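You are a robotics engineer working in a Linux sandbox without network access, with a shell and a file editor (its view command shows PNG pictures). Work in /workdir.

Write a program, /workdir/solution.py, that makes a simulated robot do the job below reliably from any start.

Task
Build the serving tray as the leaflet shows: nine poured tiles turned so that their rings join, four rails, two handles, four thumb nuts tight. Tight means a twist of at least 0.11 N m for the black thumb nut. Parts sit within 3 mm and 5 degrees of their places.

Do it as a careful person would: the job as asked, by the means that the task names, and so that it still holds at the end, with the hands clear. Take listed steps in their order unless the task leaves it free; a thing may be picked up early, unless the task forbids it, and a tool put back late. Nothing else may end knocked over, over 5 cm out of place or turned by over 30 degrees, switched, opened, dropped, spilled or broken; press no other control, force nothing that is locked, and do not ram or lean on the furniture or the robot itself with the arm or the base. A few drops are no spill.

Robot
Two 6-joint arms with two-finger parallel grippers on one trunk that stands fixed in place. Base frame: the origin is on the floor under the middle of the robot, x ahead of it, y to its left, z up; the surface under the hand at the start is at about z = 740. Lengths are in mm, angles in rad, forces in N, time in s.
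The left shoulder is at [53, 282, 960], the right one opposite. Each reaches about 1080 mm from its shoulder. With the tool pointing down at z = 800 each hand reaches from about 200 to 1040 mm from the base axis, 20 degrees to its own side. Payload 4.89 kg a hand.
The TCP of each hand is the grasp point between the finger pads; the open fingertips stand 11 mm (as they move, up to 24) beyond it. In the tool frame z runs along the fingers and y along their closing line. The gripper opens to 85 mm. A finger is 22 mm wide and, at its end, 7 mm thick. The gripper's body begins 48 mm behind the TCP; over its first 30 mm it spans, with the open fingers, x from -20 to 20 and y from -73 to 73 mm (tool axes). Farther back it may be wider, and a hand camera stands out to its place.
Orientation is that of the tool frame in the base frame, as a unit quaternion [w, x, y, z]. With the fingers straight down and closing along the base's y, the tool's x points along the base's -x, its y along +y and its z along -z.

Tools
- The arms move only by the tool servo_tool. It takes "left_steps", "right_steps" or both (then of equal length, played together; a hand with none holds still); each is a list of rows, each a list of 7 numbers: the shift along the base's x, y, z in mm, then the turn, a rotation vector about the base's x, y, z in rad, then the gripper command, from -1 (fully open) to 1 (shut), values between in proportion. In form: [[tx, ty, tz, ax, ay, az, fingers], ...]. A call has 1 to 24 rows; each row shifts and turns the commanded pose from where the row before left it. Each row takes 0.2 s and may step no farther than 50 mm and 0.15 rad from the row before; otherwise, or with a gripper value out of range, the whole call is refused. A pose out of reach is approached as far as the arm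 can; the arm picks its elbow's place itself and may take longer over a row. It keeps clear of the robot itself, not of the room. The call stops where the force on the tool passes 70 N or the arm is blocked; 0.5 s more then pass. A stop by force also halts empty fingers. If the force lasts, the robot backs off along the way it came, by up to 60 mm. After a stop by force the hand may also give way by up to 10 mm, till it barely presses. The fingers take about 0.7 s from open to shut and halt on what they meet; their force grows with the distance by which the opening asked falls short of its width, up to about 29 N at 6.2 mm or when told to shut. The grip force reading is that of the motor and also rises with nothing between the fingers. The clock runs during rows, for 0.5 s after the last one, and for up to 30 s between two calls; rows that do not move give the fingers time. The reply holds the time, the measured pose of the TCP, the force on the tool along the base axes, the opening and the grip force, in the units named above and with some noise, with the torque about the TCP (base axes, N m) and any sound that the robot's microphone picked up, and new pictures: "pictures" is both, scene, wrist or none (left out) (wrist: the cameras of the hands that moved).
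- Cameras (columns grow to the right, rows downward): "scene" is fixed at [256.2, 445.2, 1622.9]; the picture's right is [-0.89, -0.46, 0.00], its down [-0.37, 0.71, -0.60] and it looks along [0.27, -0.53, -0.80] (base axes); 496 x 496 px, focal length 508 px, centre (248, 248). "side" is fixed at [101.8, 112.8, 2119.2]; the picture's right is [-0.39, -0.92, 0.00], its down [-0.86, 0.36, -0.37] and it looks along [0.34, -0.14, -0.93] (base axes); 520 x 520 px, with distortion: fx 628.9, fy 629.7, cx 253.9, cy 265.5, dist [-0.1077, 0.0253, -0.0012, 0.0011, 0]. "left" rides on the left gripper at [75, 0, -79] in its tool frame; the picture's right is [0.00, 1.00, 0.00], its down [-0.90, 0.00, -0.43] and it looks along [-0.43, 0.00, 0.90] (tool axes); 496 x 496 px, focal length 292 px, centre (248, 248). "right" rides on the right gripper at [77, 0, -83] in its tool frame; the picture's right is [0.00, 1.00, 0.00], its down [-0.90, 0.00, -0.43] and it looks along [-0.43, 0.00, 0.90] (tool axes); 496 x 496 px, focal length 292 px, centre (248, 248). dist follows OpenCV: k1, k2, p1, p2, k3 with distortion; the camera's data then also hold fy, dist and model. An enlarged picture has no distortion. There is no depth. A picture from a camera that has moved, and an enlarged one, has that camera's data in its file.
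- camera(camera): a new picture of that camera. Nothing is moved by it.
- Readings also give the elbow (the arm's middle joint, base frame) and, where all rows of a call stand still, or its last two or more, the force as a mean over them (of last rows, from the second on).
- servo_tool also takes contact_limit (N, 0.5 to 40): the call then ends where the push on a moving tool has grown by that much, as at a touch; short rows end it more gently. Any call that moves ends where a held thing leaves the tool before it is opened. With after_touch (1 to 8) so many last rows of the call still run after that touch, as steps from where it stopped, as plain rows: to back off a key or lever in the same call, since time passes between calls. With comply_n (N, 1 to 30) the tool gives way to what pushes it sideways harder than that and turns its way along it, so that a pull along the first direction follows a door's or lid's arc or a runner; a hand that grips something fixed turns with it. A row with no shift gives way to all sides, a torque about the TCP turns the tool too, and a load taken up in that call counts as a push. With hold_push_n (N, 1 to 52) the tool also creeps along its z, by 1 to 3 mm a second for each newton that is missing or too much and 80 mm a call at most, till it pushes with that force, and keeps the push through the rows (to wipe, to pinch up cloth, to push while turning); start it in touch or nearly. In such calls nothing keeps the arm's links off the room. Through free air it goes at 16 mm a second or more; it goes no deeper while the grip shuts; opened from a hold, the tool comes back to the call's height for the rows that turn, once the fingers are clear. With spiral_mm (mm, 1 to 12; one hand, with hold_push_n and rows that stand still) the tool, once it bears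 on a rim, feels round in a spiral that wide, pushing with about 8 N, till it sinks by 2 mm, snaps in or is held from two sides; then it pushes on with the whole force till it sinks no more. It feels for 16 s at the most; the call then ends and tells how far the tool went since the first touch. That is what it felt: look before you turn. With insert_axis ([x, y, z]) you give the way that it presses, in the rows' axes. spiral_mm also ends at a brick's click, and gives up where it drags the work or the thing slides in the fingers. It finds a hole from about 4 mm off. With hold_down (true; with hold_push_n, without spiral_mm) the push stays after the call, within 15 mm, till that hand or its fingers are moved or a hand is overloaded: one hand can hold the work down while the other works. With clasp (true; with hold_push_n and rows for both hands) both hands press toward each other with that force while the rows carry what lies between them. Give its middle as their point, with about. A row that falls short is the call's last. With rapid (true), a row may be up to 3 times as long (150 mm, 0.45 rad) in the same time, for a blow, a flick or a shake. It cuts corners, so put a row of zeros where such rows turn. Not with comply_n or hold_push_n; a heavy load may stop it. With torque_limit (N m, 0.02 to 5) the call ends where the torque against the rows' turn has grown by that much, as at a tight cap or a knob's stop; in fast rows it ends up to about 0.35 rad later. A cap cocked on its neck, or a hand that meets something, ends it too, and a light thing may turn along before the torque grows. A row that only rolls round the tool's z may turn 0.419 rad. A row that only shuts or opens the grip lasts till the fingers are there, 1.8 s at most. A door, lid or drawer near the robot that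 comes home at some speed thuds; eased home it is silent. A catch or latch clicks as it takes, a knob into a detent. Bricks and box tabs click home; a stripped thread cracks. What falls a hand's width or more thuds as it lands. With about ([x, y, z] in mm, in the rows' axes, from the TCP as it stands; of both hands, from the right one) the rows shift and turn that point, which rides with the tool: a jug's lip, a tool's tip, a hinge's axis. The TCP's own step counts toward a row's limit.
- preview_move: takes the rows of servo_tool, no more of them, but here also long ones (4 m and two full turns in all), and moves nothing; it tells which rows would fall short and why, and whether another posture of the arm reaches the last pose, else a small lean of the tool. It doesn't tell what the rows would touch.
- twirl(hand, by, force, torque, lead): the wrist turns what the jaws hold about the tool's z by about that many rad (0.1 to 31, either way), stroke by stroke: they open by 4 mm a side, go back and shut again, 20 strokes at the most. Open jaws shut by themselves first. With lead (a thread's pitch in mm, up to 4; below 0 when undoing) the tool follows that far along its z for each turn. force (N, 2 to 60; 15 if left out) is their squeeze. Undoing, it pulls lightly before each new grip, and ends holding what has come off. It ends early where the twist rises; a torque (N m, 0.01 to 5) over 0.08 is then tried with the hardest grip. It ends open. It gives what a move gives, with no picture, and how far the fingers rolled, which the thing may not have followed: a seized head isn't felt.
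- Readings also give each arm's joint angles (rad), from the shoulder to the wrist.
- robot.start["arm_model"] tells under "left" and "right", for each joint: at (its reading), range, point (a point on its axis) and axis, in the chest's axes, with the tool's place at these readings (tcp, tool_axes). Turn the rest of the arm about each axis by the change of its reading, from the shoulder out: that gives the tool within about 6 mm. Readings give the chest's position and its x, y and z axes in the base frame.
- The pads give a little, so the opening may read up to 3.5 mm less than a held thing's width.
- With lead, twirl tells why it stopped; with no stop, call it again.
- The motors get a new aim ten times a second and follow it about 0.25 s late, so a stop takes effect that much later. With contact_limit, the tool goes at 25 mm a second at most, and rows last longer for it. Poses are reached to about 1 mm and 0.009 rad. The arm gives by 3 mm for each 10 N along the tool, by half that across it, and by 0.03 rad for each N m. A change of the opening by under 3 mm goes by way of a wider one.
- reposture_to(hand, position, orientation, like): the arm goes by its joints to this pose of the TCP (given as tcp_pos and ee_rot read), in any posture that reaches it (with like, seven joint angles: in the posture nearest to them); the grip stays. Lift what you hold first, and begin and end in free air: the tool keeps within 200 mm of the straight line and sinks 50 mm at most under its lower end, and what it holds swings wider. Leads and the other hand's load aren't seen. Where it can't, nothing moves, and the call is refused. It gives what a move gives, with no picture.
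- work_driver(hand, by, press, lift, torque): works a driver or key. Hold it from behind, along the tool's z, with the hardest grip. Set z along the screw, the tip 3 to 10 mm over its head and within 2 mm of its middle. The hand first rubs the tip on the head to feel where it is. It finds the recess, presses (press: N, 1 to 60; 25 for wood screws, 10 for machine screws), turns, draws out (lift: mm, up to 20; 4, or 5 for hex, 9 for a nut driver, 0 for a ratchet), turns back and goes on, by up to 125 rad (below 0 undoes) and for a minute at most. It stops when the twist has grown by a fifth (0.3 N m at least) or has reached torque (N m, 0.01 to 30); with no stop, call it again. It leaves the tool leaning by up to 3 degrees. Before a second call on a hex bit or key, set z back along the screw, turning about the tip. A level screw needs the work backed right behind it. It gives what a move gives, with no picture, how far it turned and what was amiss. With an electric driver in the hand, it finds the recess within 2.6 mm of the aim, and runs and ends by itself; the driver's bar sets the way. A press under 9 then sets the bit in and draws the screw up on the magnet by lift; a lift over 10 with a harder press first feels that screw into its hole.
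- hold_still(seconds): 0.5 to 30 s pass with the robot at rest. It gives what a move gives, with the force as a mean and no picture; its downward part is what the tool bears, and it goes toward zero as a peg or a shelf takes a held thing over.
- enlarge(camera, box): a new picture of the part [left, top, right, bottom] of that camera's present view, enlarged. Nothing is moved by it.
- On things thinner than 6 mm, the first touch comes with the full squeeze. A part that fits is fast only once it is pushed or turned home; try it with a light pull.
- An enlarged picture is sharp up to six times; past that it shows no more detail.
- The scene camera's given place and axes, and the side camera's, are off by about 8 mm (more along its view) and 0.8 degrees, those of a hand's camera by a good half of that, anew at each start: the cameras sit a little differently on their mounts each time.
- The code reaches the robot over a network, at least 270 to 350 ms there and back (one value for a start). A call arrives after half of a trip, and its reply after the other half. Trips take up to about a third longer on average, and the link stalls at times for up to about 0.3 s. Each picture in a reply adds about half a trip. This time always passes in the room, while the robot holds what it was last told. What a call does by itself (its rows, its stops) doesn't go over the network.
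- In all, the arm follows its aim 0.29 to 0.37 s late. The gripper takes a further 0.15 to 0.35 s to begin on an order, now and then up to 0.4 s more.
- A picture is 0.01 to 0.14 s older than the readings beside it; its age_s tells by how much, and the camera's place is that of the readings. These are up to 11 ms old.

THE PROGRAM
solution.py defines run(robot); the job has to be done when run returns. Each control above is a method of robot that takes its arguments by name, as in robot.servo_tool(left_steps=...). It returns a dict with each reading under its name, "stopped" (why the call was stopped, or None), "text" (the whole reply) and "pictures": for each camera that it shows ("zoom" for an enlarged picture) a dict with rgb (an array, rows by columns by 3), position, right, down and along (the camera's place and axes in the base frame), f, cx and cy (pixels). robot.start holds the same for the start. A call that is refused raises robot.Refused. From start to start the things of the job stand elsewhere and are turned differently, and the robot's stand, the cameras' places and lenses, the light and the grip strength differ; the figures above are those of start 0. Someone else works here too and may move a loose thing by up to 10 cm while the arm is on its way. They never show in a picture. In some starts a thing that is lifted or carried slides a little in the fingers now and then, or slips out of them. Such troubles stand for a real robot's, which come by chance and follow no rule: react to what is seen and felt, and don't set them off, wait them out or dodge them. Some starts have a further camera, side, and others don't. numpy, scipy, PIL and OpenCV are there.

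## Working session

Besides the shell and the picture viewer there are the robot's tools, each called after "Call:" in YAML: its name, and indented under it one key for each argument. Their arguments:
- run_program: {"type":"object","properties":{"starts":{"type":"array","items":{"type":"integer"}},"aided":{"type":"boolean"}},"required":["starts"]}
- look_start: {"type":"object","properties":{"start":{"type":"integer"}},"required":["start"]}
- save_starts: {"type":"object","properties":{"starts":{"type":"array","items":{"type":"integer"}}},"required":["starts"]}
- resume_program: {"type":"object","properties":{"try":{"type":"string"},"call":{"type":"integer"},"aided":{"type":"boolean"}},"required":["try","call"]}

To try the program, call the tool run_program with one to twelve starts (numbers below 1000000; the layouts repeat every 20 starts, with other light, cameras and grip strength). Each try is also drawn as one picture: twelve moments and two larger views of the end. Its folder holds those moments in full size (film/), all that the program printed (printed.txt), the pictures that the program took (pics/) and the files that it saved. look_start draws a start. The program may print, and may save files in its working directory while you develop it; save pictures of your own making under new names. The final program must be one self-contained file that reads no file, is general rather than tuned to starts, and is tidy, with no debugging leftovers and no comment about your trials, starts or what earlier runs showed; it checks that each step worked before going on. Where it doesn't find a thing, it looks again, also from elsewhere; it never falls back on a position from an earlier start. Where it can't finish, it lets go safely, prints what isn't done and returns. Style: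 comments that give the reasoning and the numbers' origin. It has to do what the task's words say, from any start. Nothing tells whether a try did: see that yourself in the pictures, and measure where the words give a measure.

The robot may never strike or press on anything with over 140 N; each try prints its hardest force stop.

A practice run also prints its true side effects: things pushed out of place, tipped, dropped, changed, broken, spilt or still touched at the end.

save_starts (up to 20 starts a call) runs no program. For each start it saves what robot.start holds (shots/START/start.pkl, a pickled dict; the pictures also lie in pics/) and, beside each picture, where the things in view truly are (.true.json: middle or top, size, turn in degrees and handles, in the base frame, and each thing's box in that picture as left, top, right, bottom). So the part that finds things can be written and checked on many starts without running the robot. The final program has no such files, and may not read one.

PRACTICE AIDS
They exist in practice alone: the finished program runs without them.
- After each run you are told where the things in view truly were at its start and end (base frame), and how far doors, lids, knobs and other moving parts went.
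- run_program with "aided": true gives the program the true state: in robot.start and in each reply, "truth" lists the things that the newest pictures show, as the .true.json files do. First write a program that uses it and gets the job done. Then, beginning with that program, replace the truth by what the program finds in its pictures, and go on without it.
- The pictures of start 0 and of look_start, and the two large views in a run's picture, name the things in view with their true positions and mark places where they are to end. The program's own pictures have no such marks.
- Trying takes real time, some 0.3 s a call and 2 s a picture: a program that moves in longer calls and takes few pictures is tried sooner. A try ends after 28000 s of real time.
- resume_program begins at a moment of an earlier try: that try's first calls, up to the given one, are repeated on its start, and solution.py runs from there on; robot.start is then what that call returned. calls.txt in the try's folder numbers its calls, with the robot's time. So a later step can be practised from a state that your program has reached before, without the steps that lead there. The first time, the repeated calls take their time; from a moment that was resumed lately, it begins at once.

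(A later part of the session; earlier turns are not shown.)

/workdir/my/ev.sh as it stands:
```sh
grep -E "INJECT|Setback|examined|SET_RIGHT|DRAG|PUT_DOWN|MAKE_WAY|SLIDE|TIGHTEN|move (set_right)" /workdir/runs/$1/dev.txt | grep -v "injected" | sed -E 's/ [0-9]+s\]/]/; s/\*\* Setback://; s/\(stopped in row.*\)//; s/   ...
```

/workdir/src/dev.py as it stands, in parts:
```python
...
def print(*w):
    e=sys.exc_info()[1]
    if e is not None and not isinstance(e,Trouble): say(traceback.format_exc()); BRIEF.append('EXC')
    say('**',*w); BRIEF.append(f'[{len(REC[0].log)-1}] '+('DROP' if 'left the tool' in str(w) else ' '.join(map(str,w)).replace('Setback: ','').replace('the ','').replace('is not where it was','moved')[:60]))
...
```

Call:
run_program:
  starts: [103,106,109,110,112,115]

```text
start 103: the program ran to its end; ended at 1740 s after 487 calls; force stops 0; side effects: none; picture: runs/026_start103/film.png
truly, at the start (base frame, mm): 
truly, at the end (base frame, mm): studded base middle [598.0, 81.0, 762.0], turned -90.0 degrees; gold tile middle [598.0, 80.0, 757.0], turned 180.0 degrees; teal tile middle [651.0, 81.0, 757.0], turned -90.0 degrees; teal tile middle [598.0, 28.0, 757.0], turned 180.0 degrees; teal tile middle [599.0, 134.0, 757.0], turned 0.0 degrees; teal tile middle [545.0, 81.0, 757.0], turned 90.0 degrees; blue tile middle [651.0, 27.0, 757.0], turned -91.0 degrees; blue tile middle [651.0, 133.0, 757.0], turned 0.0 degrees; blue tile middle [546.0, 134.0, 757.0], turned 90.0 degrees; blue tile middle [545.0, 28.0, 757.0], turned 179.0 degrees; walnut rail middle [507.0, 81.0, 761.0], turned -91.0 degrees; walnut rail middle [690.0, 80.0, 761.0], turned 90.0 degrees; walnut rail middle [599.0, 172.0, 761.0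], turned 180.0 degrees; walnut rail middle [597.0, -11.0, 761.0], turned 180.0 degrees; gold handle middle [599.0, 171.0, 788.0], turned 179.0 degrees; gold handle middle [598.0, -11.0, 788.0], turned 180.0 degrees
left to do: 0 | [487] The tray is built: every part was seen in its place, and all

start 106: the program ran to its end; ended at 1820 s after 496 calls; force stops 0; side effects: none; picture: runs/026_start106/film.png
truly, at the start (base frame, mm): 
truly, at the end (base frame, mm): studded base middle [564.0, 44.0, 762.0], turned 87.0 degrees; gold tile middle [564.0, 44.0, 757.0], turned -94.0 degrees; teal tile middle [560.0, -9.0, 757.0], turned 177.0 degrees; teal tile middle [567.0, 97.0, 757.0], turned -3.0 degrees; teal tile middle [617.0, 41.0, 757.0], turned -93.0 degrees; teal tile middle [511.0, 47.0, 757.0], turned 86.0 degrees; blue tile middle [620.0, 94.0, 757.0], turned -3.0 degrees; blue tile middle [514.0, 100.0, 757.0], turned 87.0 degrees; blue tile middle [614.0, -12.0, 757.0], turned -94.0 degrees; blue tile middle [508.0, -5.0, 757.0], turned 177.0 degrees; walnut rail middle [473.0, 49.0, 761.0], turned 87.0 degrees; walnut rail middle [655.0, 39.0, 761.0], turned -93.0 degrees; walnut rail middle [569.0, 136.0, 761.0], turned 177.0 degrees; walnut rail middle [559.0, -47.0, 761.0], turned 177.0 degrees; gold handle middle [570.0, 135.0, 788.0], turned 177.0 degrees; gold handle middle [558.0, -46.0, 788.0], turned 177.0 degrees
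left to do: 0 | [496] The tray is built: every part was seen in its place, and all

start 109: the program ran to its end; ended at 1856 s after 539 calls; force stops 0; side effects: none; picture: runs/026_start109/film.png
truly, at the start (base frame, mm): 
truly, at the end (base frame, mm): studded base middle [608.0, 37.0, 762.0], turned -93.0 degrees; gold tile middle [609.0, 37.0, 757.0], turned -3.0 degrees; teal tile middle [662.0, 35.0, 757.0], turned -93.0 degrees; teal tile middle [611.0, 90.0, 757.0], turned -3.0 degrees; teal tile middle [606.0, -16.0, 757.0], turned 177.0 degrees; teal tile middle [556.0, 40.0, 757.0], turned 87.0 degrees; blue tile middle [664.0, 87.0, 757.0], turned -3.0 degrees; blue tile middle [553.0, -13.0, 757.0], turned 177.0 degrees; blue tile middle [659.0, -19.0, 757.0], turned -93.0 degrees; blue tile middle [558.0, 92.0, 757.0], turned 87.0 degrees; walnut rail middle [517.0, 42.0, 761.0], turned -93.0 degrees; walnut rail middle [700.0, 32.0, 761.0], turned 87.0 degrees; walnut rail middle [614.0, 129.0, 761.0], turned 177.0 degrees; walnut rail middle [604.0, -54.0, 761.0], turned 177.0 degrees; gold handle middle [614.0, 128.0, 788.0], turned 177.0 degrees; gold handle middle [605.0, -53.0, 788.0], turned -3.0 degrees
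left to do: 0 | [375] handle moved. [539] The tray is built: every part was seen in its place, and all

start 110: the program ran to its end; ended at 1914 s after 553 calls; force stops 0; side effects: none; picture: runs/026_start110/film.png
truly, at the start (base frame, mm): 
truly, at the end (base frame, mm): studded base middle [555.0, 138.0, 762.0], turned -81.0 degrees; gold tile middle [556.0, 138.0, 757.0], turned 9.0 degrees; teal tile middle [503.0, 130.0, 757.0], turned 99.0 degrees; teal tile middle [564.0, 86.0, 757.0], turned -171.0 degrees; teal tile middle [608.0, 147.0, 757.0], turned -81.0 degrees; teal tile middle [548.0, 191.0, 757.0], turned 9.0 degrees; blue tile middle [495.0, 182.0, 757.0], turned 99.0 degrees; blue tile middle [600.0, 199.0, 757.0], turned 9.0 degrees; blue tile middle [616.0, 94.0, 757.0], turned -81.0 degrees; blue tile middle [511.0, 78.0, 757.0], turned -171.0 degrees; walnut rail middle [646.0, 152.0, 761.0], turned 99.0 degrees; walnut rail middle [465.0, 124.0, 761.0], turned 99.0 degrees; walnut rail middle [569.0, 48.0, 761.0], turned -171.0 degrees; walnut rail middle [541.0, 229.0, 761.0], turned -171.0 degrees; gold handle middle [542.0, 228.0, 788.0], turned -171.0 degrees; gold handle middle [568.0, 49.0, 788.0], turned -171.0 degrees
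left to do: 0 | [314] upper rail moved. [553] The tray is built: every part was seen in its place, and all

start 112: the program ran to its end; ended at 1943 s after 550 calls; force stops 0; side effects: none; picture: runs/026_start112/film.png
truly, at the start (base frame, mm): 
truly, at the end (base frame, mm): studded base middle [630.0, 92.0, 762.0], turned -93.0 degrees; gold tile middle [630.0, 92.0, 757.0], turned -3.0 degrees; teal tile middle [628.0, 39.0, 757.0], turned 177.0 degrees; teal tile middle [633.0, 145.0, 757.0], turned -3.0 degrees; teal tile middle [683.0, 89.0, 757.0], turned -93.0 degrees; teal tile middle [577.0, 94.0, 757.0], turned 87.0 degrees; blue tile middle [686.0, 142.0, 757.0], turned -3.0 degrees; blue tile middle [574.0, 41.0, 757.0], turned 177.0 degrees; blue tile middle [680.0, 37.0, 757.0], turned -93.0 degrees; blue tile middle [580.0, 147.0, 757.0], turned 87.0 degrees; walnut rail middle [722.0, 88.0, 761.0], turned -93.0 degrees; walnut rail middle [539.0, 96.0, 761.0], turned -93.0 degrees; walnut rail middle [635.0, 183.0, 761.0], turned 177.0 degrees; walnut rail middle [625.0, 1.0, 761.0], turned 177.0 degrees; gold handle middle [634.0, 184.0, 788.0], turned -3.0 degrees; gold handle middle [625.0, 1.0, 788.0], turned -3.0 degrees
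left to do: 0 | [99] edge tile moved. [194] DROP [212] DROP [394] DROP [550] The tray is built: every part was seen in its place, and all

start 115: the program ran to its end; ended at 1924 s after 547 calls; force stops 0; side effects: none; picture: runs/026_start115/film.png
truly, at the start (base frame, mm): 
truly, at the end (base frame, mm): studded base middle [718.0, 90.0, 762.0], turned -96.0 degrees; gold tile middle [718.0, 90.0, 757.0], turned -95.0 degrees; teal tile middle [713.0, 38.0, 757.0], turned 174.0 degrees; teal tile middle [723.0, 143.0, 757.0], turned -6.0 degrees; teal tile middle [771.0, 85.0, 757.0], turned -96.0 degrees; teal tile middle [665.0, 95.0, 757.0], turned 84.0 degrees; blue tile middle [766.0, 33.0, 757.0], turned -96.0 degrees; blue tile middle [776.0, 138.0, 757.0], turned -6.0 degrees; blue tile middle [660.0, 42.0, 757.0], turned 174.0 degrees; blue tile middle [670.0, 148.0, 757.0], turned 84.0 degrees; walnut rail middle [627.0, 99.0, 761.0], turned -96.0 degrees; walnut rail middle [809.0, 81.0, 761.0], turned 84.0 degrees; walnut rail middle [727.0, 181.0, 761.0], turned 174.0 degrees; walnut rail middle [709.0, 0.0, 761.0], turned 174.0 degrees; gold handle middle [727.0, 182.0, 788.0], turned -6.0 degrees; gold handle middle [709.0, 0.0, 788.0], turned 175.0 degrees
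left to do: 0 | [82] DROP [418] thumb nut moved. [547] The tray is built: every part was seen in its place, and all
```

```bash
cd /workdir; for s in 103 106 109 110 112 115; do echo == $s; grep -E -A9 "MAKE_WAY" runs/026_start$s/dev.txt | grep -vE "shares|under" | cut -c1-170; grep "backed" runs/026_start$s/dev.txt; done; python3 - <<'E'
import cv2,numpy as np,glob
ims=[]
for s in (103,106,109,110,112,115):
    im=cv2.imread(f'/workdir/runs/026_start{s}/film.png'); ims.append(im[600:,120:1160])
cv2.imwrite('/workdir/my/o.png',np.vstack([np.hstack([i[:,:400] for i in ims[:3]]),np.hstack([i[:,:400] for i in ims[3:]])]))
print(sorted(glob.glob('/workdir/runs/026_start103/film/*')))
E
```

```text
== 103
[62 164s]   MAKE_WAY
[62 164s] PICK middle tile right [ 584. -280.  740.] yaw 44 tilt 0 lean 0.5 tips 2.5 open 62 room 11.9
[64 176s]     rim pick middle tile [-0.6  0.2  0. ] [0.  0.  0.7] g0.89 like 0.69
[66 180s]     move close_on free off [-0.2  0.  -0.2] F [0.08 0.1  0.01] M [-0.03 -0.01  0.  ] w 62.0
[67 183s]     picked w 50.1 [-5.43  0.   26.77]
[67 183s]   PUT_DOWN
[68 186s]     backed out carry [ 0. 36. 49.] F [ 0.4  0.  -0.7]
[71 193s]     move put_down STOP ow 7 (right hand): the force on the tool changed by as much as  off [-0.3  0.8  3.3] F [-0.8  0.1  0.5] M [-0.03 -0.01  0.03] w 50.1
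[74 201s]     climb look_at_base base [0. 0. 0.] [0. 0. 0.] 0.77
[74 201s]     ribs look_at_base 1 [-0.1 -0.3  0. ] [ 0.  0. -0.] n 48 
--
[447 1484s]   MAKE_WAY
[448 1498s] PICK thumb nut left [917. 345. 740.] yaw -65 tilt 0 lean -0.5 tips 3 open 36 room 6.5
[450 1504s]     rim pick thumb nut [-0.1  0.3  0. ] [ 0.  -0.  -0.5] g0.72 like 0.89
[452 1509s]     move close_on free off [-0.2  0.4  1.5] F [-0.02 -0.01 -0.12] M [ 0.   -0.04  0.04] w 36.3
[453 1511s]     picked w 23.3 [ 5.8   0.   31.76]
[453 1511s]   PUT_DOWN
[456 1519s]     move put_down STOP ow 8 (left hand): the force on the tool changed by as much as w off [0.7 0.1 3. ] F [-1.18  1.59  6.28] M [ 0.    0.01 -0.01] w 23.3
[68 186s]     backed out carry [ 0. 36. 49.] F [ 0.4  0.  -0.7]
== 106
[68 183s]   MAKE_WAY
[68 183s] PICK middle tile right [ 730. -343.  740.] yaw 114 tilt 0 lean 0.75 tips 2.5 open 62 room 4.8
[70 198s]     rim pick middle tile [0.1 0.1 0. ] [0.  0.  0.4] g0.73 like 0.76
[72 202s]     move close_on free off [-0.7 -0.4  1.6] F [ 0.01  0.25 -0.29] M [-0.02  0.03  0.  ] w 62.1
[73 204s]     picked w 49.9 [-12.17   0.    25.43]
[73 204s]   PUT_DOWN
[74 207s]     backed out carry [-1. 34. 50.] F [ 0.6 -0.1 -1.4]
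[77 215s]     move put_down STOP ow 7 (right hand): the force on the tool changed by as much as  off [0.4 0.3 3.1] F [0.4 0.2 0.2] M [-0.06 -0.06  0.01] w 49.9
[80 222s]     climb look_at_base base [0. 0. 0.] [ 0.  0. -0.] 0.76
[80 222s]     ribs look_at_base 1 [ 0.  -0.1  0. ] [ 0.  0. -0.] n 48 
--
[219 520s]   MAKE_WAY
[219 520s] PICK corner tile right [ 991. -223.  740.] yaw 43 tilt 0 lean -0.25 tips 4 open 62 room 6.7
[221 528s]     rim pick corner tile [0.6 0.2 0. ] [-0.  -0.   0.2] g0.98 like 0.73
[223 532s]     move close_on free off [-0.9  0.1 -0.3] F [ 0.07 -0.16  0.08] M [ 0.01 -0.02  0.  ] w 62.2
[224 534s]     picked w 50.0 [ 8.62  0.   25.48]
[224 534s]   PUT_DOWN
[227 543s]     move put_down STOP ow 8 (right hand): the force on the tool changed by as much as  off [-0.9 -0.1  2.9] F [-0.21  0.01  2.63] M [ 0.01 -0.01  0.  ] w 50.0
[228 545s] PICK corner tile right [ 841. -253.  740.] yaw -47 tilt 0 lean 0.0 tips 5.5 open 62 room 23.6
[230 551s]     rim pick corner tile [-0.3  0.4  0. ] [-0.  -0.   0.4] g1.00 like 0.69
[232 555s]     move close_on free off [ 0.4  0.4 -0.4] F [0.01 0.11 0.18] M [0.01 0.01 0.  ] w 62.1
[74 207s]     backed out carry [-1. 34. 50.] F [ 0.6 -0.1 -1.4]
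== 109
[62 165s]   MAKE_WAY
[62 165s] PICK middle tile right [ 548. -324.  740.] yaw 60 tilt 0 lean 0.5 tips 2.5 open 62 room 13.0
[64 178s]     rim pick middle tile [-0.6  0.1  0. ] [-0.   0.   0.3] g0.84 like 0.69
[66 182s]     move close_on free off [ 0.3  0.4 -1.2] F [-0.14 -0.15 -0.23] M [-0.02 -0.01  0.03] w 62.4
[67 185s]     picked w 49.9 [-4.08  0.   26.13]
[67 185s]   PUT_DOWN
[68 188s]     backed out carry [ 1. 33. 49.] F [0.3 0.6 0.5]
[71 195s]     move put_down STOP ow 7 (right hand): the force on the tool changed by as much as  off [0.6 0.7 3.4] F [1.1 1.  0.7] M [ 0.01 -0.06 -0.01] w 49.9
[74 201s]     climb look_at_base base [-0.  0.  0.] [0. 0. 0.] 0.78
[74 201s]     ribs look_at_base 1 [-0.  -0.2  0. ] [0. 0. 0.] n 48 
[68 188s]     backed out carry [ 1. 33. 49.] F [0.3 0.6 0.5]
== 110
[68 176s]   MAKE_WAY
[68 176s] PICK middle tile right [ 972. -296.  740.] yaw 0 tilt 0 lean -0.25 tips 2.5 open 56 room 2.2
[70 187s]     rim pick middle tile [-1.  1. -0.] [ 0.  -0.   2.4] g0.70 like 0.76
[74 194s]     settled 0.51 calls 3
[75 196s]     move close_on free off [ 0.4 -0.9  0.2] F [ 0.22 -0.24  0.23] M [ 0.02  0.01 -0.01] w 55.9
[76 198s]     picked w 50.1 [ 9.09  0.   23.99]
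[76 198s]   PUT_DOWN
[79 208s]     move put_down STOP ow 7 (right hand): the force on the tool changed by as much as  off [-1.3  0.5  2.7] F [0.8 0.1 0.3] M [0.02 0.   0.  ] w 50.1
[82 214s]     climb look_at_base base [ 0. -0.  0.] [ 0.  0. -0.] 0.74
[82 214s]     ribs look_at_base 1 [0.1 0.1 0. ] [ 0.  0. -0.] n 48 
--
[227 508s]   MAKE_WAY
[228 516s] PICK corner tile left [ 739. -246.  740.] yaw -88 tilt 0 lean -0.5 tips 4 open 62 room 12.9
[231 524s]     rim pick corner tile [0.3 0.7 0. ] [-0.  -0.  -0.9] g0.93 like 0.61
[233 529s]     move close_on free off [-1.5  0.   1. ] F [ 0.12  0.12 -0.09] M [-0.03  0.01 -0.02] w 62.6
[234 531s]     picked w 50.0 [11.67  0.   26.65]
[234 531s]   PUT_DOWN
[235 534s]     backed out carry [14. 30. 48.] F [-0.5 -0.4 -0.9]
[238 540s]     move put_down STOP ow 8 (left hand): the force on the tool changed by as much as w off [-0.9 -0.2  2.9] F [-0.2   0.25  1.83] M [-0.01  0.03  0.02] w 50.0
[243 555s]     climb look_at_base base [ 0. -0.  0.] [0. 0. 0.] 0.85
[243 555s]     ribs look_at_base 1 [-0.1 -0.1  0. ] [0.  0.  0.1] n 4 
--
[512 1659s]   MAKE_WAY
[513 1669s] PICK thumb nut right [ 970. -136.  740.] yaw 41 tilt 0 lean -0.5 tips 3 open 36 room 9.9
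[515 1676s]     rim pick thumb nut [-0.5 -0.2  0. ] [ 0.  -0.  -0.8] g0.77 like 0.87
[517 1680s]     move close_on free off [-0.8  0.5 -0.5] F [-0.06  0.07 -0.11] M [0.02 0.03 0.04] w 35.6
[518 1682s]     picked w 23.4 [ 5.19  0.   30.21]
[518 1682s]   PUT_DOWN
[521 1690s]     move put_down STOP ow 8 (right hand): the force on the tool changed by as much as  off [-1.1  0.8  2.9] F [-1.17 -0.94  2.87] M [ 0.02 -0.01  0.01] w 23.4
[235 534s]     backed out carry [14. 30. 48.] F [-0.5 -0.4 -0.9]
== 112
[511 1676s]   MAKE_WAY
[511 1676s] PICK thumb nut right [ 669. -324.  740.] yaw -121 tilt 0 lean -0.5 tips 3 open 36 room 2.3
[513 1691s]     rim pick thumb nut [ 0.3  0.1 -0. ] [0.  0.  0.3] g0.97 like 0.88
[515 1696s]     move close_on free off [ 0.3 -0.2  0.2] F [-0.06 -0.23  0.02] M [ 0.    0.02 -0.04] w 36.2
[516 1698s]     picked w 23.2 [ 5.67  0.   30.44]
[516 1698s]   PUT_DOWN
[517 1701s]     backed out carry [26. 24. 49.] F [0.6 0.2 0. ]
[517 1701s]     backed out carry [26. 24. 49.] F [0.6 0.2 0. ]
== 115
[64 170s]   MAKE_WAY
[64 170s] PICK middle tile right [ 633. -294.  740.] yaw -42 tilt 0 lean -0.5 tips 2.5 open 62 room 15.0
[66 182s]     rim pick middle tile [-1.5  0.1  0. ] [-0.  -0.   2.3] g0.89 like 0.68
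[68 187s]     move close_on free off [ 0.4 -0.6 -0.7] F [-0.2   0.03  0.01] M [0.   0.02 0.01] w 62.0
[69 189s]     picked w 49.7 [ 5.72  0.   26.03]
[69 189s]   PUT_DOWN
[70 192s]     backed out carry [-13.  32.  50.] F [ 0.   0.4 -0.7]
[73 198s]     move put_down STOP ow 8 (right hand): the force on the tool changed by as much as  off [ 0.1 -0.4  3.2] F [-1.25 -2.11  5.76] M [-0.03  0.01  0.01] w 49.7
[76 205s]     climb look_at_base base [0. 0. 0.] [0. 0. 0.] 0.77
[76 205s]     ribs look_at_base 1 [-0.3  0.1  0. ] [ 0.  0. -0.] n 48 
--
[165 398s]   MAKE_WAY
[165 398s] PICK edge tile right [ 985. -187.  740.] yaw 58 tilt 0 lean -0.5 tips 2.5 open 62 room 33.3
[167 406s]     rim pick edge tile [-1. -1. -0.] [ 0.   0.  -1.6] g0.93 like 0.71
[169 410s]     move close_on free off [ 0.6 -1.2 -0.6] F [ 0.01  0.07 -0.14] M [ 0.02 -0.01  0.01] w 62.0
[170 412s]     picked w 50.0 [ 9.04  0.   24.32]
[170 412s]   PUT_DOWN
[174 425s]     move put_down STOP ow 7 (right hand): the force on the tool changed by as much as  off [-0. -0.  3.] F [0.1 0.3 0.9] M [0.01 0.01 0.04] w 50.0
[175 427s] PICK edge tile right [ 745. -277.  740.] yaw 58 tilt 0 lean 0.0 tips 5.5 open 62 room 1.1
[178 436s]     rim pick edge tile [0.3 2.1 0. ] [-0. -0.  0.] g0.91 like 0.61
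[186 450s]     settled 0.4 calls 7
[70 192s]     backed out carry [-13.  32.  50.] F [ 0.   0.4 -0.7]
['/workdir/runs/026_start103/film/00_0s.png', '/workdir/runs/026_start103/film/01_46s.png', '/workdir/runs/026_start103/film/02_103s.png', '/workdir/runs/026_start103/film/03_164s.png', '/workdir/runs/026_start103/film/04_240s.png', '/workdir/runs/026_start103/film/05_379s.png', '/workdir/runs/026_start103/film/06_531s.png', '/workdir/runs/026_start103/film/07_822s.png', '/workdir/runs/026_start103/film/08_978s.png', '/workdir/runs/026_start103/film/09_1198s.png', '/workdir/runs/026_start103/film/10_1531s.png', '/workdir/runs/026_start103/film/11_1740s.png']
```

```bash
cd /workdir; for s in 109 110 112 115; do echo == $s; sh my/ev.sh 026_start$s; done; grep -h "twirl" runs/026_start*/dev.txt | grep -i "torque asked" | cut -c1-330 | head -30
```

```text
== 109
[62] MAKE_WAY
[67] PUT_DOWN
[375] the handle is not where it was.
[386] examined True handle [ 765.2 -147.8 740.4] tilt 0 roll 0 on table True
[422] TIGHTEN
[457] TIGHTEN
[493] TIGHTEN
[523] TIGHTEN
== 110
[68] MAKE_WAY
[76] PUT_DOWN
[227] MAKE_WAY
[234] PUT_DOWN
[314] the upper rail is not where it was.
[325] examined True upper rail [632.9 416.7 739.9] tilt 0 roll 0 on table True
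[433] TIGHTEN
[461] TIGHTEN
[479] examined True thumb nut [660.3 62.2 773.2] tilt 2 roll 1 on table False
[500] TIGHTEN
[512] MAKE_WAY
[518] PUT_DOWN
[537] TIGHTEN
== 112
[99] the edge tile is not where it was.
[110] examined True edge tile [ 419.7 -327.2 740.5] tilt 0 roll 0 on table True
[194] the right arm was stopped .
[206] examined True corner tile [ 673.5 -106. 740.5] tilt 0 roll 0 on table True
[212] the right arm was stopped .
[224] examined True corner tile [620.3 -23.2 747.1] tilt 18 roll -18 on table False
[394] the left arm was stopped .
[406] examined True handle [804.6 -34.2 740.5] tilt 0 roll 0 on table True
[438] TIGHTEN
[463] TIGHTEN
[499] TIGHTEN
[511] MAKE_WAY
[516] PUT_DOWN
[534] TIGHTEN
== 115
[64] MAKE_WAY
[69] PUT_DOWN
[82] the right arm was stopped .
[94] examined True middle tile [ 601.8 -264.3 740.3] tilt 0 roll 0 on table True
[165] MAKE_WAY
[170] PUT_DOWN
[418] the thumb nut is not where it was.
[429] examined True thumb nut [ 828. -274.7 740.3] tilt 0 roll 0 on table True
[441] TIGHTEN
[474] TIGHTEN
[499] TIGHTEN
[531] TIGHTEN
[389 1046s]     twirl 12.566370614359172 -> [689.2, 170.9, 799.9] 35.2 [-0.03, 0.0, -0.04] fingers rolled: 0.157; strokes: 2; stopped: the twist at the wrist rose to the torque asked for
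[418 1265s]     twirl 12.566370614359172 -> [689.1, -11.5, 800.4] 36.5 [-0.02, 0.02, -0.01] fingers rolled: 0.157; strokes: 2; stopped: the twist at the wrist rose to the torque asked for
[443 1478s]     twirl 12.566370614359172 -> [506.8, -10.5, 800.4] 35.3 [0.0, 0.02, -0.01] fingers rolled: 0.925; strokes: 3; stopped: the twist at the wrist rose to the torque asked for
[479 1718s]     twirl 12.566370614359172 -> [507.4, 171.6, 800.8] 36.4 [0.01, -0.01, 0.04] fingers rolled: 0.157; strokes: 2; stopped: the twist at the wrist rose to the torque asked for
[403 1129s]     twirl 12.566370614359172 -> [659.8, 129.4, 801.0] 35.6 [-0.03, -0.02, 0.05] fingers rolled: 0.14; strokes: 2; stopped: the twist at the wrist rose to the torque asked for
[432 1355s]     twirl 12.566370614359172 -> [649.0, -52.1, 800.7] 35.9 [-0.03, 0.04, 0.02] fingers rolled: 0.716; strokes: 3; stopped: the twist at the wrist rose to the torque asked for
[462 1570s]     twirl 12.566370614359172 -> [468.0, -41.4, 800.5] 35.7 [0.03, -0.02, 0.01] fingers rolled: 0.0; strokes: 2; stopped: the twist at the wrist rose to the torque asked for
[488 1797s]     twirl 12.566370614359172 -> [478.4, 140.2, 800.9] 36.5 [-0.04, -0.01, -0.01] fingers rolled: 0.454; strokes: 2; stopped: the twist at the wrist rose to the torque asked for
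[430 1156s]     twirl 12.566370614359172 -> [695.7, -59.6, 800.5] 35.4 [0.02, 0.01, 0.02] fingers rolled: 0.0; strokes: 2; stopped: the twist at the wrist rose to the torque asked for
[465 1384s]     twirl 12.566370614359172 -> [513.0, -50.2, 800.7] 35.1 [-0.01, 0.0, -0.02] fingers rolled: 0.017; strokes: 2; stopped: the twist at the wrist rose to the torque asked for
[501 1621s]     twirl 12.566370614359172 -> [704.4, 122.8, 800.0] 35.7 [0.0, 0.0, 0.0] fingers rolled: 0.14; strokes: 2; stopped: the twist at the wrist rose to the torque asked for
[531 1834s]     twirl 12.566370614359172 -> [522.4, 133.4, 800.0] 35.3 [-0.01, 0.03, -0.02] fingers rolled: 0.157; strokes: 2; stopped: the twist at the wrist rose to the torque asked for
[441 1171s]     twirl 12.566370614359172 -> [632.2, 242.0, 800.1] 35.1 [0.0, 0.02, -0.01] fingers rolled: 0.157; strokes: 2; stopped: the twist at the wrist rose to the torque asked for
[469 1393s]     twirl 12.566370614359172 -> [660.4, 61.7, 800.2] 35.1 [-0.03, -0.02, -0.03] fingers rolled: 0.0; strokes: 2; stopped: the twist at the wrist rose to the torque asked for
[508 1654s]     twirl 12.566370614359172 -> [451.3, 214.3, 800.3] 35.3 [0.0, -0.03, 0.01] fingers rolled: 1.065; strokes: 3; stopped: the twist at the wrist rose to the torque asked for
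[545 1892s]     twirl 12.566370614359172 -> [478.9, 33.8, 800.8] 35.1 [-0.04, 0.0, 0.03] fingers rolled: 0.017; strokes: 2; stopped: the twist at the wrist rose to the torque asked for
[446 1210s]     twirl 12.566370614359172 -> [545.2, 186.5, 800.2] 35.4 [-0.01, -0.03, 0.04] fingers rolled: 0.14; strokes: 2; stopped: the twist at the wrist rose to the torque asked for
[471 1425s]     twirl 12.566370614359172 -> [726.3, 179.2, 800.8] 36.4 [-0.02, -0.07, 0.0] fingers rolled: 0.454; strokes: 2; stopped: the twist at the wrist rose to the torque asked for
[507 1670s]     twirl 12.566370614359172 -> [718.6, -2.2, 800.0] 36.2 [0.0, 0.02, 0.01] fingers rolled: 0.314; strokes: 2; stopped: the twist at the wrist rose to the torque asked for
[542 1921s]     twirl 12.566370614359172 -> [534.3, 5.6, 800.0] 35.4 [0.0, -0.01, 0.0] fingers rolled: 0.14; strokes: 2; stopped: the twist at the wrist rose to the torque asked for
[449 1218s]     twirl 12.566370614359172 -> [801.3, -9.8, 800.7] 35.6 [-0.01, -0.02, 0.01] fingers rolled: 0.454; strokes: 2; stopped: the twist at the wrist rose to the torque asked for
[482 1447s]     twirl 12.566370614359172 -> [818.0, 171.4, 800.8] 35.8 [-0.02, -0.01, 0.03] fingers rolled: 0.14; strokes: 2; stopped: the twist at the wrist rose to the torque asked for
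[507 1668s]     twirl 12.566370614359172 -> [636.5, 189.8, 800.2] 36.5 [0.02, 0.02, -0.02] fingers rolled: 1.065; strokes: 3; stopped: the twist at the wrist rose to the torque asked for
[539 1903s]     twirl 12.566370614359172 -> [618.2, 9.0, 800.4] 35.5 [0.03, -0.02, -0.05] fingers rolled: 0.14; strokes: 2; stopped: the twist at the wrist rose to the torque asked for
```

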